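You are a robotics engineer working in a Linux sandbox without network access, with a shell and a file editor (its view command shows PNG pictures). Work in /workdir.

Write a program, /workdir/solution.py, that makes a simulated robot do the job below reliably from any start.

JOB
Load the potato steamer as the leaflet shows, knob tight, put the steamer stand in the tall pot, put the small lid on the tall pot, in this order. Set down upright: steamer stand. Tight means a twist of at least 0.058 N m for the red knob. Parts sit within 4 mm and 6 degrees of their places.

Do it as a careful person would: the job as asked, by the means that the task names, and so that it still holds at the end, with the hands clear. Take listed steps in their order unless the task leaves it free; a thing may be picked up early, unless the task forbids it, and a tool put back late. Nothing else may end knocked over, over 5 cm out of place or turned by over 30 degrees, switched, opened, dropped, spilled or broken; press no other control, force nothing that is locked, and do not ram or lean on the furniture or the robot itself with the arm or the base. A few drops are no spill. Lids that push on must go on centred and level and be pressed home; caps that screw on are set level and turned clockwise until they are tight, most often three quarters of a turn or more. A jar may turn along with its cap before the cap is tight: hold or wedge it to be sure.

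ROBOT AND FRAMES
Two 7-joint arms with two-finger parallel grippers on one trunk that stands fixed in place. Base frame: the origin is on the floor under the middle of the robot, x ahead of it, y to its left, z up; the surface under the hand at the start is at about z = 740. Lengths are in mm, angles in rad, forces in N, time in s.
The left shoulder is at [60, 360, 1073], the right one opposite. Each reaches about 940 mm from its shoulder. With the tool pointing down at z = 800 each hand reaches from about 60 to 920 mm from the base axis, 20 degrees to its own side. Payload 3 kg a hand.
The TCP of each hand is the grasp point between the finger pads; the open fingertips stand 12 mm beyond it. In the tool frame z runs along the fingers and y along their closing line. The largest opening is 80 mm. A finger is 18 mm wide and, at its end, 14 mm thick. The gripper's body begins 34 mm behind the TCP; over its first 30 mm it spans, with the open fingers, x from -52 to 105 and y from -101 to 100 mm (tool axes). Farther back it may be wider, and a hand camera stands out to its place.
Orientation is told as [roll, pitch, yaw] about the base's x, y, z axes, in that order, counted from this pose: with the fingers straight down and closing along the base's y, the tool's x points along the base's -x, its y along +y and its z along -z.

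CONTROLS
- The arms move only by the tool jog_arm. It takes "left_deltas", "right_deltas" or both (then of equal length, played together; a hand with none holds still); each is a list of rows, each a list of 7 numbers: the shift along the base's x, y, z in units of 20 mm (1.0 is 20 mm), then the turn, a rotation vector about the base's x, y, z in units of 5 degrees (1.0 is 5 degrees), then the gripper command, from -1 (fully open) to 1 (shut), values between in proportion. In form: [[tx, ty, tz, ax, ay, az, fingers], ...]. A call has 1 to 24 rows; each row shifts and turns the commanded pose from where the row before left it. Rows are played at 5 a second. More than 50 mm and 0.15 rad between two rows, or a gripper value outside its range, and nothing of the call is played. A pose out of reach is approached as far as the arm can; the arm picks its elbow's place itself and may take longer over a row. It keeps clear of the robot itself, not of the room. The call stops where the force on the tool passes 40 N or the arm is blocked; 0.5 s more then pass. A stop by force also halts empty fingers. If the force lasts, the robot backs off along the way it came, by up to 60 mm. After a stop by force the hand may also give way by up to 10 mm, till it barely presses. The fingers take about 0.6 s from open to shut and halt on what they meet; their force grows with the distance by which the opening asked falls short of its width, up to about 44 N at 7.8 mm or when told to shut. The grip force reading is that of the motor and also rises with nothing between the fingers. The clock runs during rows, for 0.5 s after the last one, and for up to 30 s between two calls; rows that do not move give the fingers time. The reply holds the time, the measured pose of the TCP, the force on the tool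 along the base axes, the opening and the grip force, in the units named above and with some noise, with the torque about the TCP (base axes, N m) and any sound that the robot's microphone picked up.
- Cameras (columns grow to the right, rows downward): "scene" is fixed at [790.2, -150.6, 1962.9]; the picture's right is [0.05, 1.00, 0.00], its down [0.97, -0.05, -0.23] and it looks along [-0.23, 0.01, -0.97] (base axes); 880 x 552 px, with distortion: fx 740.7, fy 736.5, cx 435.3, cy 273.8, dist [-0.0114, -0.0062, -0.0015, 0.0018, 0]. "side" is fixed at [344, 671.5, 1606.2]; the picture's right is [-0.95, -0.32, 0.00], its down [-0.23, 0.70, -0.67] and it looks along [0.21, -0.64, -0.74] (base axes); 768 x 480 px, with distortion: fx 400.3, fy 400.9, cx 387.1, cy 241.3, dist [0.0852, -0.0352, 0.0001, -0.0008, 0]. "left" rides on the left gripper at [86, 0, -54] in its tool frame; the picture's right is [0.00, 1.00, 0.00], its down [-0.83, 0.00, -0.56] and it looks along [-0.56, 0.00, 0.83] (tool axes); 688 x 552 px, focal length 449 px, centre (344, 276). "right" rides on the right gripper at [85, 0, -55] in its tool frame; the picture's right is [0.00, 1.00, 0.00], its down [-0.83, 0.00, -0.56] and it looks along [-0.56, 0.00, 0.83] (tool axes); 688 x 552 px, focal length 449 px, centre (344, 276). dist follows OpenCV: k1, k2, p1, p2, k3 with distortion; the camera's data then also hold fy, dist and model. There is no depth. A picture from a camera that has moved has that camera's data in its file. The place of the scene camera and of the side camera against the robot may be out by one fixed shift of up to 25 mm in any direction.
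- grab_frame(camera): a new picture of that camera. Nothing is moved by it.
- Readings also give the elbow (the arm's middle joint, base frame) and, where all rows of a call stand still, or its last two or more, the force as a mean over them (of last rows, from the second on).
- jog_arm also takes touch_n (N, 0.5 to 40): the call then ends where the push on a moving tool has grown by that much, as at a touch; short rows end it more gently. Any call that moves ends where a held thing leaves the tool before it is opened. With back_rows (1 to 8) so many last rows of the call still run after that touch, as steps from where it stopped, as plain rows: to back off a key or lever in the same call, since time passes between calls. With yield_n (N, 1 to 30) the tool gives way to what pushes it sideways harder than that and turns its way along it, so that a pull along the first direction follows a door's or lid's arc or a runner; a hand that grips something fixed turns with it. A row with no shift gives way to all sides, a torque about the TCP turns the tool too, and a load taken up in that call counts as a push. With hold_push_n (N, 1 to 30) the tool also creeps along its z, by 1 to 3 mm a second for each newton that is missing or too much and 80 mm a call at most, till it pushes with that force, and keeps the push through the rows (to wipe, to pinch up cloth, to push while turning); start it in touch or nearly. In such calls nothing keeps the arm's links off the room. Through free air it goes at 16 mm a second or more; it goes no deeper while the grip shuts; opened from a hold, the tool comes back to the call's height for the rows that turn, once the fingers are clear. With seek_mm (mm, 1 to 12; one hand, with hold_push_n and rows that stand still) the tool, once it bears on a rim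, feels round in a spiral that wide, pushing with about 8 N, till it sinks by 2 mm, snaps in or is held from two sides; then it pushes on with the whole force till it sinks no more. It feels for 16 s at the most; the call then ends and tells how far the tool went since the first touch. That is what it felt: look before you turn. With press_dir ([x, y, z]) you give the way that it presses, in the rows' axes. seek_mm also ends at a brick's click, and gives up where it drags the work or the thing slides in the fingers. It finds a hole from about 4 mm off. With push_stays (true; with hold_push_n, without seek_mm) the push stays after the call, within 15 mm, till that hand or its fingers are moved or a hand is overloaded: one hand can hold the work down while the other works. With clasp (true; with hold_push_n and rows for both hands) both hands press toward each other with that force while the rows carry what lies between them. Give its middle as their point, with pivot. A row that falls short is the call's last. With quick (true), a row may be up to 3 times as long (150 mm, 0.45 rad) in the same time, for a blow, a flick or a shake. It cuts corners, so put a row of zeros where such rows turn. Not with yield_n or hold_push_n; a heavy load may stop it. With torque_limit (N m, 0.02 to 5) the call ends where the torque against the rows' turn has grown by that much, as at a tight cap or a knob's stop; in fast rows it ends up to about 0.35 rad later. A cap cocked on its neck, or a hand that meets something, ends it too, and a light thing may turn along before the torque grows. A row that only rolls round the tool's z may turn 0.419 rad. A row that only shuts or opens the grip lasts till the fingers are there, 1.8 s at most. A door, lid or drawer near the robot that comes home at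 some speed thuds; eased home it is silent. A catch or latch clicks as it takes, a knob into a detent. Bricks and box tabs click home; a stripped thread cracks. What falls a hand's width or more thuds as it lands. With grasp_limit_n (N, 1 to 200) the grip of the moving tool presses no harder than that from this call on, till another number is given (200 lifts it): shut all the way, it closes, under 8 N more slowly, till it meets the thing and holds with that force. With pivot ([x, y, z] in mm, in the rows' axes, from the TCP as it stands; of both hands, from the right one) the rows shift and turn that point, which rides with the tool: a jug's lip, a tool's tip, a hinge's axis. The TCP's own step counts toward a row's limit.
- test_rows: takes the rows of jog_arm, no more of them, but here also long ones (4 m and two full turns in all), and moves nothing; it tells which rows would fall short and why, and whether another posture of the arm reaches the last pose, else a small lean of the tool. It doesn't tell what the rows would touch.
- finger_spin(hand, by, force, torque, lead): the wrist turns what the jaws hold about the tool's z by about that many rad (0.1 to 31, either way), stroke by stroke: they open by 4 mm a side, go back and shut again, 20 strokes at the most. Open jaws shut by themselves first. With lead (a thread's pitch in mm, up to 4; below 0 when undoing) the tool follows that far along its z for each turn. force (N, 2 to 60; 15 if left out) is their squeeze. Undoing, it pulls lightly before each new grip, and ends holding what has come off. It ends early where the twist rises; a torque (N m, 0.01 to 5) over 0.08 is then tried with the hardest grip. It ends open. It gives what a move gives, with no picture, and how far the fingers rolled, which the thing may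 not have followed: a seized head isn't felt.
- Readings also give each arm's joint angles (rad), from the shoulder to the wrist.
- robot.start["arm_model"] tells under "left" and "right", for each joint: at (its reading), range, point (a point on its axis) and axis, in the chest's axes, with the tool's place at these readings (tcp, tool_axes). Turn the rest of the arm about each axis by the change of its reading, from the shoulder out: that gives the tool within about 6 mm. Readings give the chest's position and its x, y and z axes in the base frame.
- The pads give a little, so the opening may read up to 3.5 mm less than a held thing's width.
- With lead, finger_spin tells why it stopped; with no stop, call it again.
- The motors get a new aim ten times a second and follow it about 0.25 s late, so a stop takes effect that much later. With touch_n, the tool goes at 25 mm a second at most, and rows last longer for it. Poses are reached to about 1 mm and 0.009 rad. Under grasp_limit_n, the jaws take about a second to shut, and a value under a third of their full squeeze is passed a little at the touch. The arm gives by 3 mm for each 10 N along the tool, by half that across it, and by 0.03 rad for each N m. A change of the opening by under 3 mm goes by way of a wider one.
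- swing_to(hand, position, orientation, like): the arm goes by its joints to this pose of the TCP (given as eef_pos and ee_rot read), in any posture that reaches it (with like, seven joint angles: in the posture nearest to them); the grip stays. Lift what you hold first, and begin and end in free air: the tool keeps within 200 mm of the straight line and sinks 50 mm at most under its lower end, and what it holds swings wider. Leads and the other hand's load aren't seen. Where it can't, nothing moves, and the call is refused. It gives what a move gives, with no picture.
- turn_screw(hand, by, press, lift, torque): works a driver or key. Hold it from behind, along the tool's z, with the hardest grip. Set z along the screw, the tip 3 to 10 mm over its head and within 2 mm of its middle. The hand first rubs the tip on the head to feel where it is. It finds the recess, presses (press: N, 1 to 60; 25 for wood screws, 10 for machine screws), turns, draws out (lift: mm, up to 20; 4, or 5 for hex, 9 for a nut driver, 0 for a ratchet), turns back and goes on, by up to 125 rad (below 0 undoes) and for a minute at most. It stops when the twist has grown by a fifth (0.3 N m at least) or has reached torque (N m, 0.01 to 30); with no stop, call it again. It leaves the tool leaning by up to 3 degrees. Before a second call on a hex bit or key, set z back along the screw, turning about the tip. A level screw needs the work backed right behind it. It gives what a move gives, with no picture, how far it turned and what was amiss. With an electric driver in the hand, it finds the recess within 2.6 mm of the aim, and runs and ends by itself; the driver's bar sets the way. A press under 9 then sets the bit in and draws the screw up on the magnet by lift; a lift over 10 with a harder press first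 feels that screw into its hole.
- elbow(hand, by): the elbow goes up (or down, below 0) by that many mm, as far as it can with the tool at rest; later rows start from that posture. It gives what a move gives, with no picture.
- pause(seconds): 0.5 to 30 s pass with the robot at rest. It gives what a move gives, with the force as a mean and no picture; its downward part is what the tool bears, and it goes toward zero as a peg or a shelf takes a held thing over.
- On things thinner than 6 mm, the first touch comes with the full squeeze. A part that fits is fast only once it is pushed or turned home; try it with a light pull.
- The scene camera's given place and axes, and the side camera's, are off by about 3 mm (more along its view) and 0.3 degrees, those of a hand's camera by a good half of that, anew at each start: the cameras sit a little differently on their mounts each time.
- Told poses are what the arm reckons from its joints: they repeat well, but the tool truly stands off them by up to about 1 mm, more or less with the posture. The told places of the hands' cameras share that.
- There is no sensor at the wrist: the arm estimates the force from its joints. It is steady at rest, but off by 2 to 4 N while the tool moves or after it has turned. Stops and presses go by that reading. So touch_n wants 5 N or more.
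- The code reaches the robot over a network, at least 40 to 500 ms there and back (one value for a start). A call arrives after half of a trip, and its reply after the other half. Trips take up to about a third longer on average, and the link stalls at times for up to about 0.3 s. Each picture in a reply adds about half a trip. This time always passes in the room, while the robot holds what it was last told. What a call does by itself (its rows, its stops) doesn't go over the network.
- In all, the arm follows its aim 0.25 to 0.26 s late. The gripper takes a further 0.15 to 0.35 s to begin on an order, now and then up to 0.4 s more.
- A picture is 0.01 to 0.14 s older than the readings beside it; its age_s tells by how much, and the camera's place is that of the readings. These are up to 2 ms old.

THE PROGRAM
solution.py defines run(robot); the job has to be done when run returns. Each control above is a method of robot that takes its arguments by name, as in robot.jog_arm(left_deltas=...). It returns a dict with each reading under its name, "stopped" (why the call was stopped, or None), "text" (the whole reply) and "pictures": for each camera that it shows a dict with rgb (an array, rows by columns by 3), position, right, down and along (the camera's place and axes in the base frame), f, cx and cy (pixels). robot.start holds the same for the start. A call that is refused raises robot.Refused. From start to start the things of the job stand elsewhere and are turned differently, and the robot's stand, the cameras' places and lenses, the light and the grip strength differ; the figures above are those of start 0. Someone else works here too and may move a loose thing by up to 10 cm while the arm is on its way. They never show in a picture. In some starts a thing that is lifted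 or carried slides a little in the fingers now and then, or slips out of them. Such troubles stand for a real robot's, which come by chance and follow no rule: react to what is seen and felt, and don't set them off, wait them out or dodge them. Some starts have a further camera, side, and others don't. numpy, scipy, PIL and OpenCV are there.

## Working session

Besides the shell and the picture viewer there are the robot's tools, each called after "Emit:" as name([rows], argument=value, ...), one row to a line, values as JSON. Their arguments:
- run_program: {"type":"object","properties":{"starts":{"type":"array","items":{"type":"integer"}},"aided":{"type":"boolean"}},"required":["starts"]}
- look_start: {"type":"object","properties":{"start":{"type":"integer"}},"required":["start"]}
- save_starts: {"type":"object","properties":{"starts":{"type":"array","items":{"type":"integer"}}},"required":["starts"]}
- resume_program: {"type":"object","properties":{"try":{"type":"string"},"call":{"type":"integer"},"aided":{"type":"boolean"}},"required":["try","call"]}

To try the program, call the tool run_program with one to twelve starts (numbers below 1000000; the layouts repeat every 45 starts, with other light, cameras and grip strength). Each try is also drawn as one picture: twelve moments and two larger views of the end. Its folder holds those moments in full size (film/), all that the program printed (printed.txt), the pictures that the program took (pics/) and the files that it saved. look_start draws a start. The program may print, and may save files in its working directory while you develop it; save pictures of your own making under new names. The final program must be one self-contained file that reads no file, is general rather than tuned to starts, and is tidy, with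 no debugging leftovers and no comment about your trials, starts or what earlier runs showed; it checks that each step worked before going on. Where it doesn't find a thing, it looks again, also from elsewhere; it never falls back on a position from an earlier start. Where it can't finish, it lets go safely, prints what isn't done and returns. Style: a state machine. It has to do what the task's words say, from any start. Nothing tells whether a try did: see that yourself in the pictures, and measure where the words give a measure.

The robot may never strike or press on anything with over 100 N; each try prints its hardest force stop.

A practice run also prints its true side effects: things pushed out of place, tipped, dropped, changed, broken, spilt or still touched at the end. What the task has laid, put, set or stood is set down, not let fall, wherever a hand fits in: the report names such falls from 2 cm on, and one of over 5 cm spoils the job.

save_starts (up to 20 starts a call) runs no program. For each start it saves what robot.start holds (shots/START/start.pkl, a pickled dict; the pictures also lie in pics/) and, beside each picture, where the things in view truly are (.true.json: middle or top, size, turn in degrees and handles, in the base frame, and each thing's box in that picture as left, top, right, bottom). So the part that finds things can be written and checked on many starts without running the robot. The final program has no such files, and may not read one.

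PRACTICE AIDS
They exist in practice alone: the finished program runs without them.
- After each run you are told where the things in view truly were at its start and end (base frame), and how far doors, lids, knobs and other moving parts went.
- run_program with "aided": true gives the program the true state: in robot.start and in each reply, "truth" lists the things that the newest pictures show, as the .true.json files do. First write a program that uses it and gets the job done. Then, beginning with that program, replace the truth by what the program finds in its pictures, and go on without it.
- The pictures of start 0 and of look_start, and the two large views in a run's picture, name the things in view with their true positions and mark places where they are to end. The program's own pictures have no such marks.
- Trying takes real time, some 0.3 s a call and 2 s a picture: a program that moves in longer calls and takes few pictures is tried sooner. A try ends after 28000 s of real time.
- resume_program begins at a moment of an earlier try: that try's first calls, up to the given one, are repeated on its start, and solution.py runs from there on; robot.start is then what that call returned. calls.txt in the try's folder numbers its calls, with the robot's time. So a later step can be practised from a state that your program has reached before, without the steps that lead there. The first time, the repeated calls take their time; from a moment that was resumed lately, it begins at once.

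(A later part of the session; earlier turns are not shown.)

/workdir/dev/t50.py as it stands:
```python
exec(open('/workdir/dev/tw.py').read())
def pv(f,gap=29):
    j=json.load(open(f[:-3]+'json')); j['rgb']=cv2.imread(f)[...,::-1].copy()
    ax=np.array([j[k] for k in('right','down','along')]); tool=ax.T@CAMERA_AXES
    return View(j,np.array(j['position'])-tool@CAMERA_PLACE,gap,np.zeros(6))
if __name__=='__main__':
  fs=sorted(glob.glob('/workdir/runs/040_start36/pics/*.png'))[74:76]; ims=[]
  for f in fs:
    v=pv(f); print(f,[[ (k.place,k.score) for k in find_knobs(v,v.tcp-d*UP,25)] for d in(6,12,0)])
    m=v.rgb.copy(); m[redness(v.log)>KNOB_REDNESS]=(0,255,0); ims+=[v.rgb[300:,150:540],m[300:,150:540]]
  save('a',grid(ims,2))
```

```bash
cd /workdir; wc -l dev/p*.py; cat dev/p4_job.py
```

```text
   109 dev/p1_head.py
   473 dev/p2_vision.py
   395 dev/p3_plan.py
   858 dev/p4_job.py
   105 dev/p9_debug.py
     6 dev/p9_resume.py
  1946 total
# --------------------------------------------------------------------- the job

PARK = {"left": np.array([370.0, 560, 1200, 0, 0, 30]), "right": np.array([390.0, -345, 1300, 0, 0, 0])}
# Lookouts: how far short of the leaflet, y of the left and of the right hand, tilt.
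LOOKOUTS = [(290, 370, -100, 28), (290, 90, -350, 28), (150, 90, -350, 18), (150, 370, -110, 18),
            (260, 230, -230, 28), (130, 240, -220, 22), (330, 480, 0, 30), (200, 0, -360, 30)]
LEAST_LOOKOUTS, LOOKOUT_Z = 4, 1130.0
PLATE_CARRY_Z, LID_CARRY_Z, STAND_CARRY_Z = 1000.0, 1020.0, 1105.0
STAND_STRIDE, STAND_TILTS = 5.0, (0, 8, -8, 16, -16, -22)
ROD_TILTS, LID_TILTS = (*STAND_TILTS, -30, -38), (0, 10, -10, 20, -20, -32)
HUB_GRIP, PLATE_OPENING, PLATE_TILTS = HUB_TOP - 4.0, 50.0, (45, 42)
ROD_ROOM, ROD_OPENING = 97.0, 26.0
FIRST_CUP_YAW = 180.0
POTATO_DEPTH, POTATO_OPENING, POTATO_FORCE = 7.5, 50.0, 25.0
POTATO_TILTS = (0, 15, -15, -22, 25, 35)
KNOB_DEPTH, KNOB_OPENING, KNOB_TILTS = 7.5, 46.0, (0, 12, -12, -22, 22, 32)
KNOB_TIPPINGS = [(-22, 68), (46, -68)]
KNOB_SEARCH = [(0, 0), (-1.8, 0), (1.8, 0), (-0.9, 1.6), (0.9, -1.6), (0.9, 1.6), (-0.9, -1.6),
               (-3.6, 0), (3.6, 0), (-2.7, 1.6), (2.7, -1.6), (2.7, 1.6), (-2.7, -1.6)]
STROKE, SNUG_STEP = 268.0, 22.3
LIGHT_PRESS, FIRM_PRESS = 2.0, 4.0
STAND_TOLERANCE, LID_TOLERANCE, CUP_TOLERANCE, TURN_TOLERANCE = 2.0, 2.8, 2.8, 3.5
MOST_SETBACKS, MOST_STEPS = 5, 200


class State(Enum):
    """Each state is run by the method of Job that has its name."""
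    SURVEY = "look over the table"
    CALIBRATE = "true up the cameras"
    INSPECT_STAND = "check what is on the stand"
    DRAW_STAND = "bring the stand within reach"
    TAKE_PLATE = "take a plate"
    THREAD_PLATE = "put the plate on the rod"
    ALIGN_PLATE = "turn the top plate so that its cups are over those below"
    TAKE_POTATO = "take a potato"
    SEAT_POTATO = "put the potato in a cup"
    CENTRE_POTATO = "shift a potato to the middle of its cup"
    FREE_KNOB = "move the knob to where it can be gripped from above"
    INSPECT_KNOB = "check how the knob lies"
    RIGHT_KNOB = "stand the knob up"
    TAKE_KNOB = "take the knob"
    SET_KNOB = "set the knob on the rod"
    TIGHTEN_KNOB = "tighten the knob"
    TAKE_STAND = "take the stand"
    LOWER_STAND = "put the stand in the pot"
    INSPECT_POT = "check the stand in the pot"
    CENTRE_STAND = "shift the stand to the middle of the pot"
    TAKE_LID = "take the lid"
    SET_LID = "put the lid on the pot"
    INSPECT_LID = "check the lid on the pot"
    RECOVER = "put back what is held and rise"
    GIVE_UP = "set down what could not be put back"
    FINISH = "take the hands away"


def first_of(sightings, name):
    if not sightings:
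        raise Setback(f"the {name} is not where it was expected")
    return sightings[0]


def distinct(sightings, spacing):
    """The best sighting of each thing; first those that the most pictures agree on."""
    kept = []
    for thing in sorted(sightings, key=lambda thing: -thing.score):
        same = [other for other in kept if apart(thing.place, other.place) <= spacing]
        if not same:
            kept.append(replace(thing))
        elif apart(thing.place, same[0].place) < 12:
            same[0].score += thing.score
    return sorted(kept, key=lambda thing: -thing.score)


class Job:
    def __init__(self, robot):
        self.robot = robot
        self.scene = Scene()
        self.arms = Arms(robot, self.scene)
        self.hand = "left"
        self.plan = None
        self.held = None
        self.failed_plans, self.free_places = [], []
        self.stray = self.lowest_plate = None
        self.wood, self.pad_fits = {}, {hand: [] for hand in HANDS}
        self.calibrated = False
        self.knob_top, self.knob_turned = UP, 0.0
        self.knob_moved = self.knob_tight = self.stand_in_pot = self.lid_on = False
        self.setbacks, self.touch_ups = Counter(), Counter()

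    def run(self):
        state = State.SURVEY
        for _ in range(MOST_STEPS):
            if state is State.FINISH or self.setbacks[self.progress()] > MOST_SETBACKS:
                break
            state = self.step(state)
        if state is not State.FINISH:
            self.step(State.RECOVER)
            self.step(State.GIVE_UP)
        self.step(State.FINISH)

    def step(self, state):
        try:
            return getattr(self, state.name.lower())()
        except (Setback, self.robot.Refused, ValueError, cv2.error) as trouble:
            print(f"Could not {state.value}: {trouble}.")
            self.setbacks[self.progress()] += 1
            self.failed_plans += [self.plan] if self.plan else []
            return State.RECOVER

    def potatoes_left(self):
        return len(CUP_ANGLES) * (TIERS - self.scene.tiers) + len(self.scene.empty_cups)

    def progress(self):
        return self.scene.tiers, self.potatoes_left(), self.knob_tight, self.stand_in_pot

    def may_touch_up(self, name, most=3):
        """A thing that is a little off its place is set right a few times at the most."""
        self.touch_ups[name, self.progress()] += 1
        return self.touch_ups[name, self.progress()] <= most

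    # ------------------------------------------------------------ shared moves

    def plan_transfer(self, source, target, tilts, hands=HANDS, **turning):
        starts = {hand: self.arms.pose(hand) for hand in hands}
        return plan_transfer(source, target, tilts, starts, self.failed_plans, **turning)

    def plan_tight_grip(self, source, target, tilts):
        """Where room is short, the hand also leans sideways, and takes a thing at another tilt than it leaves it."""
        plans = [self.plan_transfer(source, target, tilts)]
        if plans[0].cost > AWKWARD:
            source = replace(source, floor=source.point[2] - POTATO_MIDDLE + 1)
            others = [self.plan_transfer(replace(source, roll=roll), target, (*tilts, 45), lean=lean)
                      for roll, lean in product((0, 12, -12), (0, 20, -20))]
            plans += [replace(plan, cost=plan.cost + AWKWARD / 2) for plan in others]
        return cheapest(plans)

    def park(self, hand):
        if abs(self.arms.pose(hand) - PARK[hand]).max() > 20:
            self.arms.travel(hand, PARK[hand])

    def use(self, hand):
        """Work with this hand from now on, with the other one out of its way."""
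        self.hand = hand
        self.park(HANDS[hand == "left"])

    def look_at(self, point, distance, yaw=None):
        yaw = self.arms.pose(self.hand)[5] if yaw is None else yaw
        self.arms.travel(self.hand, plan_look(self.hand, yaw, point, distance, self.scene.posts()))
        return self.arms.look(self.hand)

    def approach(self, plan, hover):
        self.plan = plan
        self.use(plan.hand)
        self.arms.opening[self.hand] = plan.opening
        self.arms.travel(self.hand, raised(plan.take, hover))

    def take(self, thing, name, plan_for, find, hover, width, force=FULL_FORCE):
        """Go over a thing, look at it again from close by or, if it is hidden there, from above, and grip it."""
        def fitting_plan():
            plan = plan_for(thing)
            if plan.cost >= BARRED:
                raise Setback(f"the hand does not fit at the {name}")
            return plan

        plan = fitting_plan()
        for _ in range(3):
            self.approach(plan, hover)
            sightings = (find(self.arms.look(self.hand), thing.place, 20)
                         or find(self.look_at(plan.take[:3], 280), thing.place, 20))
            vars(thing).update(vars(first_of(sightings, name)))
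            plan = fitting_plan()
            if plan.hand == self.plan.hand and np.allclose(plan.take[3:], self.plan.take[3:]):
                break
        self.approach(plan, hover)
        self.arms.travel(self.hand, raised(plan.take, 22), stride=25)
        self.arms.feel(self.hand, plan.take, stride=5)
        if self.arms.pose(self.hand)[2] > plan.take[2] + 2.5 + min(self.setbacks[self.progress()], 2):
            raise Setback(f"the fingers met something beside the {name}")
        self.arms.grip(self.hand, width, force)
        pose = self.arms.pose(self.hand)
        self.held = thing.seen_from(pose[:3], tool_axes(pose))

    def lower(self, pose, slow_from, beyond, force=8.0):
        """Bring the held thing down to a pose, slowly at the end. Gives the height left over."""
        self.arms.move({self.hand: [raised(pose, slow_from + 15), raised(pose, slow_from)]})
        self.arms.feel(self.hand, raised(pose, -beyond), force)
        return self.arms.pose(self.hand)[2] - pose[2]

    def nudge(self, plan, width):
        """Grip a thing on the stand softly, and shift or turn it a little without lifting it."""
        if plan.cost < BARRED:
            self.approach(plan, 30)
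            if self.lower(plan.take, 15, 0) < 3:
                self.arms.grip(self.hand, width, SOFT_FORCE)
                across = np.linspace(plan.take, at_z(plan.leave, plan.take[2]), 6)
                self.arms.move({self.hand: [*across[1:], plan.leave]})
            self.let_go()
        return State.INSPECT_STAND

    def let_go(self, height=TRAVEL_Z):
        self.arms.let_go(self.hand, self.plan.opening, height)

    def on_ground(self, find, middle):
        """Wraps a finder of small things so that it also tells their height and the rims round them."""
        def find_with_ground(view, near, reach):
            things = find(view, near, reach)
            for thing in things:
                ground, thing.rims = read_ground(view, thing.place, self.wood[self.hand])
                thing.place = view.on_level(view.pixel(thing.place), ground + middle)
            return things
        return find_with_ground

    def confirm_stand(self, view):
        """Make sure that the stand is where it was, and note how it stands now."""
        scene = self.scene
        seen = first_of(find_stand(view, scene.stand.place, 12, scene.tiers), "stand")
        twist = wrap(seen.yaw - scene.stand.yaw, 120)
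        if scene.empty_cups and abs(twist) > 15:
            raise Setback("the stand has turned")
        scene.stand = replace(seen, axes=turn("z", scene.stand.yaw + twist))

    # ----------------------------------------------------------------- looking

    def survey(self):
        scene, views = self.scene, []
        for count, (short, left_y, right_y, tilt) in enumerate(LOOKOUTS, 1):
            self.arms.opening = dict.fromkeys(HANDS, WIDE_OPEN)
            goals = {hand: pose_at((np.clip(scene.back - short, 400, 670), y, LOOKOUT_Z), tilt, 0)
                     for hand, y in zip(HANDS, (left_y, right_y))}
            self.arms.move({hand: plan_way(hand, self.arms.pose(hand), goal, TRAVEL_Z, scene.posts())
                            for hand, goal in goals.items()})
            for hand in HANDS:
                self.arms.straighten(hand)
                views.append(self.arms.look(hand))
                if not self.calibrated:
                    self.learn_camera(hand, views[-1])
            if count >= LEAST_LOOKOUTS or not self.calibrated:
                missing = self.take_stock(views)
            if count >= LEAST_LOOKOUTS and not missing:
                break
        if {"stand", "pot", "lid"} & set(missing):
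            raise Setback("not found: " + ", ".join(missing))
        if not self.calibrated:
            return State.CALIBRATE
        if self.stand_in_pot:
            return State.TAKE_LID
        return State.INSPECT_POT if scene.stand.place[2] > TABLE_Z + 4 else State.INSPECT_STAND

    def learn_camera(self, hand, view):
        """Note how the wood looks to a camera, and how that camera sits on its mount."""
        self.wood.setdefault(hand, wood_warmth(view))
        self.pad_fits[hand].append(calibrate_on_pads(view))
        self.arms.camera_error[hand] = np.median(self.pad_fits[hand], axis=0)
        view.correct(self.arms.camera_error[hand])

    def take_stock(self, views):
        """Note where the things are in these pictures. Gives the names of those that are missing."""
        scene = self.scene

        def everywhere(find, z, spacing):
            return distinct([thing for view in views for thing in view.all(find, z)], spacing)

        def best(things, otherwise=None):
            return max(things, key=lambda thing: thing.score, default=otherwise)

        scene.pot = best(everywhere(find_pot, TABLE_Z, 100), scene.pot if self.stand_in_pot else None)
        stand_found = self.stand_in_pot or self.recognise_stand(views, everywhere)
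        lids = [lid for lid in everywhere(find_lid, TABLE_Z, 40) if not self.behind_stand(lid)]
        if self.stand_in_pot:
            lids += everywhere(find_lid, self.lid_seat()[2], 40)
        scene.lid = best(lids)
        scene.plates, scene.potatoes, scene.knob = [], [], None
        if stand_found and scene.tiers < TIERS:
            scene.plates = [plate for plate in everywhere(find_plates, TABLE_Z + TRAY_FLOOR, 100)
                            if all(apart(plate.place, thing.place) > 70 for thing in (scene.stand, scene.lid) if thing)]
        scene.widen()
        if stand_found and self.potatoes_left():
            scene.potatoes = [potato for potato in everywhere(find_potatoes, TABLE_Z + 2 + POTATO_MIDDLE, 24)
                              if potato.place[0] < scene.back + 60 * potato.seen_twice
                              and not self.behind_stand(potato)]
        if stand_found and not scene.knob_set:
            scene.knob = best(everywhere(find_knobs, TABLE_Z + 2 + KNOB_MIDDLE, 24))
        scene.widen()
        found = {"stand": stand_found, "pot": scene.pot, "lid": scene.lid, "knob": scene.knob or scene.knob_set,
                 "plates": len(scene.plates) >= TIERS - scene.tiers,
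                 "potatoes": len(scene.potatoes) >= self.potatoes_left()}
        return [name for name, there in found.items() if not there]

    def recognise_stand(self, views, everywhere):
        """Find the stand near its last place or in the pot, with a plate more or less than thought."""
        scene = self.scene
        options = []
        if scene.stand and self.calibrated:
            places = [at_height(scene.stand.place, TABLE_Z)]
            if self.knob_tight and scene.pot:
                places = [place for place in places if apart(place, scene.pot.place) > POT_RADIUS]
                places.append(at_height(scene.pot.place, TABLE_Z + POT_FLOOR))
            counts = [tiers for tiers in range(1, TIERS + 1) if abs(tiers - scene.tiers) <= (not scene.knob_set)]
            options = [(stand, tiers) for view, place, tiers in product(views, places, counts)
                       for stand in find_stand(view, place, 130, tiers, 0.5)]
            for stand, _ in options:
                stand.score -= min(apart(stand.place, place) for place in places) / 300
< truncated lines 310-553 >
... scene.empty_cups.remove(angle)
        return State.INSPECT_STAND

    def centre_potato(self):
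        angle, potato = self.stray
        cup = self.cup_spot(angle)
        source = replace(cup, point=at_height(potato.place, max(potato.place[2], cup.point[2])))
        return self.nudge(self.plan_transfer(source, cup, POTATO_TILTS, period=1000), 2 * POTATO_RADIUS)

    # -------------------------------------------------------------------- knob

    def knob_spot(self, knob, tiers=None):
        return Spot(knob.place, KNOB_DEPTH, KNOB_OPENING, self.scene.posts(knob, tiers=tiers), knob.rims)

    def rod_spot(self, stand_place, height):
        """The knob's place on the rod, that high over where it is tight."""
        middle = stand_place + (tier_foot(TIERS + 1) + height + KNOB_MIDDLE) * UP
        return Spot(middle, KNOB_DEPTH, KNOB_OPENING, self.scene.posts(self.scene.stand, self.scene.pot))

    def plan_knob(self, knob):
        return self.plan_transfer(self.knob_spot(knob, TIERS), self.rod_spot(self.scene.stand.place, KNOB_TRAVEL), (0,))

    def better_knob_place(self):
        """Where a plate has made room for a knob that is hard to grip from above, if anywhere."""
        cost = self.plan_knob(self.scene.knob).cost if self.scene.knob and self.free_places else 0
        if cost < 4:
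            return None
        aside = min(self.free_places, key=lambda knob: self.plan_knob(knob).cost)
        return aside if self.plan_knob(aside).cost < cost - 2 else None

    def pick_up_knob(self, plan_for):
        self.knob_moved = True
        self.take(self.scene.knob, "knob", plan_for, self.on_ground(find_knobs, KNOB_MIDDLE), 70, KNOB_WIDTH)
        self.scene.knob = None

    def move_knob(self, plan_for):
        self.pick_up_knob(plan_for)
        leave = self.plan.leave
        self.arms.travel(self.hand, raised(leave, 60))
        self.lower(leave, 15, 3)
        self.let_go()
        self.scene.knob = Thing(leave[:3] + KNOB_DEPTH * tool_axes(leave)[:, 2])

    def free_knob(self):
        aside = self.knob_spot(self.better_knob_place())
        self.move_knob(lambda knob: self.plan_tight_grip(self.knob_spot(knob), aside, KNOB_TILTS))
        return State.INSPECT_STAND

    def inspect_knob(self):
        """A knob that has been put down or has fallen may not be upright."""
        place = self.scene.knob.place
        self.use("left" if place[1] > 0 else "right")
        view = self.look_at(place, 280, 0)
        self.scene.knob = first_of(find_knobs(view, place, 40), "knob")
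        self.knob_top = knob_top(view, self.scene.knob.place)
        if self.knob_top[2] < 0.5 and self.may_touch_up("knob", 8):
            return State.RIGHT_KNOB
        self.knob_moved = False
        return self.next_step()

    def plan_tipping(self, knob, top=UP):
        spot = self.knob_spot(knob)
        return cheapest(self.plan_transfer(spot, spot, [tilt], lean=lean, top=top) for tilt, lean in KNOB_TIPPINGS)

    def right_knob(self):
        """Tip the knob by most of a right angle; if the hand has no room for that, first lay it elsewhere."""
        def plan_for(knob):
            tipping = self.plan_tipping(knob, self.knob_top)
            carrying = self.plan_transfer(self.knob_spot(knob), self.knob_spot(aside), KNOB_TILTS, twist=60, period=180)
            return tipping if tipping.cost < carrying.cost + 6 else carrying

        aside = min(self.free_places + [self.scene.knob],
                    key=lambda knob: self.plan_tipping(knob).cost + self.plan_knob(knob).cost)
        self.move_knob(plan_for)
        return State.INSPECT_KNOB

    def take_knob(self):
        self.pick_up_knob(self.plan_knob)
        return State.SET_KNOB

    def stroke_yaw(self):
        """The yaw from which the wrist has a whole clockwise stroke before it."""
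        return bearing(self.hand, self.scene.stand.place) + SIDE[self.hand] * SPIN_MIDDLE + STROKE / 2

    def knob_height(self, view):
        """Height of the middle of the knob that is between the upright fingers."""
        sightings = [knob for share, depth in product((0.25, 0.5), (6, 12, 0))
                     for knob in find_knobs(view, view.tcp - depth * UP, 25, share * KNOB_WIDTH)]
        sight = first_of(sightings, "knob").place - view.eye
        outline = view.eye[2] + sight[2] * apart(view.tcp, view.eye) / np.linalg.norm(sight[:2])
        return outline + KNOB_MIDDLE - KNOB_OUTLINE_MIDDLE

    def set_knob(self):
        """Set the knob down, and hop round a little while it lands on the rod's top."""
        scene, arms, hand = self.scene, self.arms, self.hand
        yaw = self.stroke_yaw()
        arms.travel(hand, raised(self.rod_spot(scene.stand.place, KNOB_TRAVEL).pose(0, yaw), 70))
        view = arms.look(hand)
        in_hand = np.array([self.held.place[0], 0, view.tcp[2] - self.knob_height(view)])
        view.hide(drum(view.tcp, 17, (-8, in_hand[2] + KNOB_MIDDLE), view.tool))
        self.confirm_stand(view)
        for aside in KNOB_SEARCH:
            pose = pose_at(self.rod_spot(scene.stand.place, KNOB_TRAVEL).point, 0, yaw, in_hand + (*aside, 0))
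            arms.move({hand: [raised(pose, 18)]})
            arms.move({hand: [raised(pose, 12)]})
            if not arms.feel(hand, raised(pose, -7), 6, 2):
                break
            if abs(arms.pose(hand)[2] - pose[2]) < 3.5:
                self.press(FIRM_PRESS)
                scene.knob_set, self.knob_turned = True, 0.0
                return State.TIGHTEN_KNOB
            arms.move({hand: [raised(arms.pose(hand), 6)]}, 2)
        raise Setback("the knob does not go onto the rod")

    def press(self, depth):
        """Grip hard and hold the stand down on the table, so that it neither rocks nor rises."""
        self.arms.play({self.hand: [self.arms.row(self.hand, -depth / 3 * UP)] * 3}, grasp_limit_n=FULL_FORCE)

    def turn_knob(self, angle, rows):
        """Turn clockwise, and follow the thread down."""
        self.knob_turned += angle
        step = angle / rows
        self.arms.play({self.hand: [self.arms.row(self.hand, -THREAD_PITCH * step / 360 * UP, -step * UP)] * rows})

    def turning_spot(self, stand_place):
        return self.rod_spot(stand_place, max(KNOB_TRAVEL - THREAD_PITCH * self.knob_turned / 360, 0) - 2)

    def plan_turning(self, stand):
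        return self.plan_transfer(self.turning_spot(stand.place), self.turning_spot(stand.place), (0,))

    def grip_knob_anew(self, press):
        """Open, wind the wrist back, and grip the knob softly about the rod's axis."""
        scene, arms, hand = self.scene, self.arms, self.hand
        arms.let_go(hand, KNOB_OPENING)
        self.confirm_stand(arms.look(hand))
        here = arms.pose(hand)
        axis = scene.stand.place if apart(here, scene.stand.place) > 1.2 else at_height(here, TABLE_Z)
        change = self.turning_spot(axis).pose(0, self.stroke_yaw()) - here
        arms.play({hand: [arms.row(hand, change[:3] / 13, change[5] / 13 * UP)] * 13})
        arms.grip(hand, KNOB_WIDTH, SOFT_FORCE)
        self.press(press)

    def snug_knob(self):
        """Turn slowly until the stand has to follow the knob, and let go. Gives the twist that this took."""
        scene, arms, hand = self.scene, self.arms, self.hand
        self.confirm_stand(arms.look(hand))
        yaw, twists = scene.stand.yaw, []
        for _ in range(int(STROKE / SNUG_STEP)):
            self.turn_knob(SNUG_STEP, 12)
            twist = arms.twist(hand)
            view = arms.look(hand)
            self.confirm_stand(view)
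            if yaw - scene.stand.yaw > SNUG_STEP / 5:
                twists.append(twist)
            yaw = scene.stand.yaw
            if len(twists) == 2:
                if self.knob_height(view) > self.rod_spot(scene.stand.place, 3).point[2]:
                    raise Setback("the knob jams before it is down")
                self.press(LIGHT_PRESS)
                arms.let_go(hand, KNOB_OPENING)
                return np.mean(twists) - arms.twist(hand)
        return 0.0

    def tighten_knob(self):
        """Run the knob down in whole strokes, and turn the rest of the way too slowly to shake the potatoes."""
        if not self.arms.held_width[self.hand]:
            self.take(self.scene.stand, "stand", self.plan_turning, find_full_stand, 80, KNOB_WIDTH, SOFT_FORCE)
        while self.knob_turned + STROKE < 360 * KNOB_TRAVEL / THREAD_PITCH:
            self.grip_knob_anew(FIRM_PRESS)
            self.turn_knob(STROKE, 24)
        for press in np.linspace(LIGHT_PRESS, FIRM_PRESS, 5):
            self.grip_knob_anew(press)
            twist = self.snug_knob()
            if twist > 1.5 * TIGHT_TORQUE:
                print(f"The knob is tight, with a twist of about {twist:.2f} N m.")
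                self.knob_tight = True
                self.let_go()
                return State.INSPECT_STAND
        raise Setback("the knob does not get tight")

    # ----------------------------------------------------------- stand and lid

    def pot_floor(self):
        return at_height(self.scene.pot.place, TABLE_Z + POT_FLOOR)

    def lift_stand(self, goal_for):
        """Grip the knob softly, so that the stand can come to the fingers, then hard, and lift it just clear."""
        def plan_for(stand):
            source, target = self.rod_spot(stand.place, -3), self.rod_spot(goal_for(stand), -3)
            return self.plan_transfer(source, target, STAND_TILTS, ["right"])

        self.take(self.scene.stand, "stand", plan_for, find_full_stand, 80, KNOB_WIDTH, SOFT_FORCE)
        self.arms.grip("right", KNOB_WIDTH)
        self.arms.move({"right": [raised(self.plan.take, 8)]}, 2)

    def set_stand_down(self):
        self.arms.feel("right", raised(self.plan.leave, -3), 10, 5)
        if self.arms.pose("right")[2] > self.plan.leave[2] + 15:
            raise Setback("the stand met something on its way into the pot")
        self.let_go()
        self.scene.stand.place = self.pot_floor()
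        return State.INSPECT_POT

    def look_at_pot(self):
        self.use("right")
        return self.look_at(self.scene.pot.place + POT_TOP * UP, 270, 0)

    def take_stand(self):
        self.scene.pot = first_of(find_pot(self.look_at_pot(), self.scene.pot.place, 20), "pot")
        self.lift_stand(lambda stand: self.pot_floor())
        return State.LOWER_STAND

    def lower_stand(self):
        self.arms.travel("right", at_z(self.plan.leave, STAND_CARRY_Z), STAND_CARRY_Z, STAND_STRIDE)
        self.watch_pot()
        self.arms.move({"right": [at_z(self.plan.leave, STAND_CARRY_Z - 10)]})
        return self.set_stand_down()

    def watch_pot(self):
        """The load hides the pot from the hand that bears it, so the other hand looks."""
        scene, arms = self.scene, self.arms
        rim = scene.pot.place + POT_TOP * UP
        arms.travel("left", within_reach("left", pose_at(rim, -12, -75, CAMERA_PLACE + 600 * CAMERA_AXES[2])))
        view = arms.look("left")
        self.park("left")
        view.hide(drum(arms.pose("right")[:3], PLATE_RADIUS, (-135, 0)))
        first_of(find_pot(view, scene.pot.place, 8), "pot")

    def inspect_pot(self):
        scene, view = self.scene, self.look_at_pot()
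        scene.pot = first_of(find_pot(view, scene.pot.place, 20), "pot")
        scene.stand = first_of(find_full_stand(view, self.pot_floor(), 22), "stand")
        off = apart(scene.stand.place, scene.pot.place) > STAND_TOLERANCE or scene.stand.slant > 5
        if off and self.may_touch_up("stand"):
            return State.CENTRE_STAND
        self.stand_in_pot = True
        return State.TAKE_LID

    def centre_stand(self):
        shift = self.pot_floor() - self.scene.stand.place
        self.lift_stand(lambda stand: stand.place + shift)
        self.arms.move({"right": [raised(self.plan.leave, 8)]}, 2)
        return self.set_stand_down()

    def lid_spot(self, foot):
        return Spot(foot + LID_KNOB_MIDDLE * UP, 3, 62, self.scene.posts(self.scene.lid))

    def lid_seat(self):
        return at_height(self.scene.pot.place, TABLE_Z + POT_TOP - LID_SINK)

    def plan_lid(self, lid):
        source = self.lid_spot(lid.place + LID_KNOB_MIDDLE * (lid.axes[:, 2] - UP))
        return self.plan_transfer(source, self.lid_spot(self.lid_seat()), LID_TILTS, ["right"])

    def take_lid(self):
        self.take(self.scene.lid, "lid", self.plan_lid, find_lid, 130, LID_KNOB_WIDTH)
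        return State.SET_LID

    def set_lid(self):
        scene, arms = self.scene, self.arms
        tilt, yaw = self.plan.leave[4:]
        lookout = pose_at(self.plan.leave[:3] + 100 * UP + 3 * min(tilt, 0) * heading(yaw), tilt, yaw)
        arms.travel("right", lookout, LID_CARRY_Z, 30)
        view = arms.look("right")
        view.hide(drum(view.tcp, 22, (-8, 28), view.tool))
        scene.pot = first_of(find_pot(view, scene.pot.place, 12), "pot")
        if self.lower(self.lid_spot(self.lid_seat()).pose(tilt, yaw), 20, 5) > 15:
            raise Setback("the lid met something over the pot")
        self.let_go(LID_CARRY_Z)
        scene.lid.place = self.lid_seat()
        return State.INSPECT_LID

    def inspect_lid(self):
        scene = self.scene
        scene.lid = first_of(find_lid(self.look_at_pot(), self.lid_seat(), 30), "lid")
        off = np.linalg.norm(scene.lid.place - self.lid_seat()) > LID_TOLERANCE or scene.lid.slant > 3
        if off and self.may_touch_up("lid"):
            return State.TAKE_LID
        self.lid_on = True
        return State.FINISH

    # ------------------------------------------------------------------ ending

    def recover(self):
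        arms, hand = self.arms, self.hand
        self.use(hand)
        if arms.held_width[hand] and self.knob_tight == self.scene.knob_set:
            height = max(PLATE_CARRY_Z, STAND_CARRY_Z * self.knob_tight)
            arms.travel(hand, raised(self.plan.take, 60), height, 25)
            self.lower(self.plan.take, 40, 3)
        opening = arms.opening[hand] or min(arms.gap(hand) + 18, WIDE_OPEN)
        arms.let_go(hand, opening, np.clip(arms.pose(hand)[2] + 60, TRAVEL_Z, LID_CARRY_Z))
        self.park(hand)
        return State.SURVEY

    def give_up(self):
        if self.arms.held_width[self.hand]:
            self.arms.feel(self.hand, at_z(self.arms.pose(self.hand), TABLE_Z), stride=5)
            self.let_go()

    def finish(self):
        undone = {f"{TIERS - self.scene.tiers} plate(s) not on the stand": self.scene.tiers < TIERS,
                  f"{self.potatoes_left()} potato(es) not loaded": self.potatoes_left(),
                  "knob not tight": not self.knob_tight, "stand not in the pot": not self.stand_in_pot,
                  "lid not on the pot": not self.lid_on}
        left = [text for text, so in undone.items() if so]
        print(f"Not done: {', '.join(left)}." if left else "The steamer is loaded and in the pot, and the lid is on.")
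        for hand in HANDS:
            self.park(hand)


def run(robot):
    Job(robot).run()
```

```bash
cd /workdir; cat dev/p1_head.py; ls runs/046_start4595/pics | wc -l;  ls -t runs/046_start4595/pics | head -20; ls runs/046_start4595/pics | sort -n | tail -20; cat dev/tw.py; grep -n "def pv" -A14 dev/t50.py
```

```text
"""Load the potato steamer, put it in the tall pot and put the lid on.

A state machine (class Job) runs the steps. Everything is found with the two hand
cameras (View and the find_* functions), and each grasp is chosen from many hand
attitudes by reach and by clearance (the plan_* functions).
Lengths are in mm and angles in degrees, in the robot's base frame.
"""
from collections import Counter
from contextlib import suppress
from dataclasses import dataclass, field, replace
from enum import Enum
from functools import partial
from itertools import product

import cv2
import numpy as np
from scipy import ndimage
from scipy.optimize import least_squares
from scipy.spatial.transform import Rotation

HANDS = ("left", "right")
UP = np.array([0.0, 0.0, 1.0])

# Sizes of the things; heights count from a thing's foot.
TABLE_Z = 740.0
TRAY_FLOOR, TRAY_RIM = 4.0, 12.0
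FOOT_RADIUS, BOSS_TOP, ROD_TOP, ROD_WIDTH = 60.0, 20.0, 159.0, 6.0
PLATE_RADIUS, PLATE_DISC, HUB_TOP, HUB_WIDTH = 72.5, 13.5, 42.0, 18.0
CUP_CIRCLE, CUP_RADIUS, CUP_SEAT = 43.0, 24.0, 16.5
POTATO_RADIUS, POTATO_MIDDLE = 15.5, 14.0
KNOB_WIDTH, KNOB_MIDDLE, KNOB_OUTLINE_MIDDLE, KNOB_REDNESS = 29.0, 14.5, 13.3, 0.6
KNOB_TRAVEL, THREAD_PITCH, TIGHT_TORQUE = 6.0, 1.0, 0.058
POT_RADIUS, POT_FLOOR, POT_TOP, POT_BEAD = 94.0, 4.0, 168.0, 3.0
HANDLE_REACH, HANDLE_HEIGHT = 126.0, 146.0
LID_RADIUS, LID_SINK, LID_KNOB_MIDDLE, LID_KNOB_WIDTH = 97.4, 6.0, 57.0, 39.0
TIERS = 3

# Level circles that show as edges: x, y, height, radius.
CUP_ANGLES = np.array([0.0, 120.0, 240.0])
CUP_RINGS = [(CUP_CIRCLE * np.cos(a), CUP_CIRCLE * np.sin(a), PLATE_DISC, CUP_RADIUS)
             for a in np.radians(CUP_ANGLES)]
HUB_RINGS = [(0, 0, HUB_TOP, HUB_WIDTH / 2), (0, 0, HUB_TOP, 3.6)]
PLATE_RINGS = [(0, 0, PLATE_DISC, PLATE_RADIUS)] + CUP_RINGS
STAND_RINGS = [(0, 0, 2.5, FOOT_RADIUS)]
POT_RINGS = [(0, 0, POT_TOP, POT_RADIUS), (0, 0, POT_TOP, 91.0)]
LID_RINGS = [(0, 0, 4.5, LID_RADIUS), (0, 0, 13.5, 85.0)]

# The knob's neck and head, by their circles: height over the middle, radius.
KNOB_PARTS = [[(-13.3, 9.6), (-5, 9.6)], [(-5, 14.6), (9, 14.6), (13.3, 8)]]

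# The hand, in tool axes. Pad edges run clockwise round the dark pad as the camera
# sees it, with y counted from the pad's face; the last two border on the white finger.
CAMERA_PLACE = np.array([85.0, 0.0, -54.1])
CAMERA_AXES = np.array([[0, 1, 0], [-0.8272, 0, -0.5619], [-0.5619, 0, 0.8272]])
PAD_EDGES = np.array([
    [[8.7, -8.0, 11.0], [8.7, -0.5, 11.0]],
    [[-8.7, 0.1, 2.0], [-8.7, 0.1, -3.5]],
    [[-8.7, -0.5, -4.2], [-8.7, -7.7, -4.2]],
    [[-7.0, -8.25, -4.2], [7.0, -7.85, -4.6]],
    [[8.7, -9.25, -3.5], [8.7, -9.25, 9.5]],
])
PAD_EDGE_TRUST = np.array([1, 1, 1, 3, 3])


def turn(axis, degrees):
    return Rotation.from_euler(axis, degrees, degrees=True).as_matrix()


def heading(degrees):
    """Level unit vector(s) in the given direction."""
    a = np.radians(degrees)
    return np.stack([np.cos(a), np.sin(a), np.zeros_like(a)], axis=-1)


def unit(vector):
    return vector / np.linalg.norm(vector, axis=-1, keepdims=True)


def wrap(angle, period=360.0):
    return (angle + period / 2) % period - period / 2


def apart(a, b):
    """Level distance between points."""
    return np.linalg.norm(np.asarray(a)[..., :2] - np.asarray(b)[..., :2], axis=-1)


def at_height(point, z):
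    return np.array([point[0], point[1], z], float)


def dot(a, b):
    return (a * b).sum(axis=-1, keepdims=True)


def tier_foot(tier):
    """Height of a plate's foot over the stand's foot; the lowest tier is 1."""
    return BOSS_TOP + (tier - 1) * HUB_TOP


def drum(foot, radius, heights, axes=np.eye(3)):
    """Points that span a cylinder."""
    return np.vstack([foot + (radius * heading(np.arange(0, 360, 15)) + height * UP) @ axes.T for height in heights])


class Setback(Exception):
    """A step did not go as it should have."""


172
000_left.json
000_left.png
000_right.json
000_right.png
000_scene.json
000_scene.png
000_side.json
000_side.png
003_left.json
003_left.png
006_right.json
006_right.png
010_left.json
010_left.png
012_right.json
012_right.png
016_left.json
016_left.png
018_right.json
018_right.png
453_left.json
453_left.png
460_left.json
460_left.png
470_left.json
470_left.png
476_right.json
476_right.png
479_right.json
479_right.png
494_left.json
494_left.png
502_right.json
502_right.png
506_right.json
506_right.png
514_right.json
514_right.png
520_right.json
520_right.png
import sys,time;sys.path.insert(0,'/workdir')
from lib import *
exec(''.join(open(f'/workdir/dev/{f}.py').read() for f in('p1_head','p2_vision','p3_plan','p4_job')))
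np.set_printoptions(precision=2,suppress=True,linewidth=170)
def vw(f,n=None):
    if n is not None: f=glob.glob(f'/workdir/runs/{f}/p{n:03d}_*.pkl')[0]
    p=pickle.load(open(f,'rb'));p['rgb']=cv2.imdecode(p['jpg'],1);p['file']=f
    v=View(p,np.array(p['read'][p['cam']+'_eef_pos']),p['read'][p['cam']+'_finger_gap'],p['error'])
    v.p=p;return v
def files(pat,state=''): return sorted(glob.glob(f'/workdir/runs/{pat}/p[0-9]*_{state}*.pkl'))
def show(L,nc=3,sc=.75,name='a'):
    ims=[]
    for r,n in L:
        v=vw(r,n);im=v.p['rgb'].copy();cv2.putText(im,v.p['file'].split('runs/')[1][:-4],(5,22),0,.7,(255,0,255),2);ims.append(im)
    save(name,cv2.resize(grid(ims,nc),None,fx=sc,fy=sc,interpolation=cv2.INTER_AREA))
2:def pv(f,gap=29):
3-    j=json.load(open(f[:-3]+'json')); j['rgb']=cv2.imread(f)[...,::-1].copy()
4-    ax=np.array([j[k] for k in('right','down','along')]); tool=ax.T@CAMERA_AXES
5-    return View(j,np.array(j['position'])-tool@CAMERA_PLACE,gap,np.zeros(6))
6-if __name__=='__main__':
7-  fs=sorted(glob.glob('/workdir/runs/040_start36/pics/*.png'))[74:76]; ims=[]
8-  for f in fs:
9-    v=pv(f); print(f,[[ (k.place,k.score) for k in find_knobs(v,v.tcp-d*UP,25)] for d in(6,12,0)])
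10-    m=v.rgb.copy(); m[redness(v.log)>KNOB_REDNESS]=(0,255,0); ims+=[v.rgb[300:,150:540],m[300:,150:540]]
11-  save('a',grid(ims,2))
```

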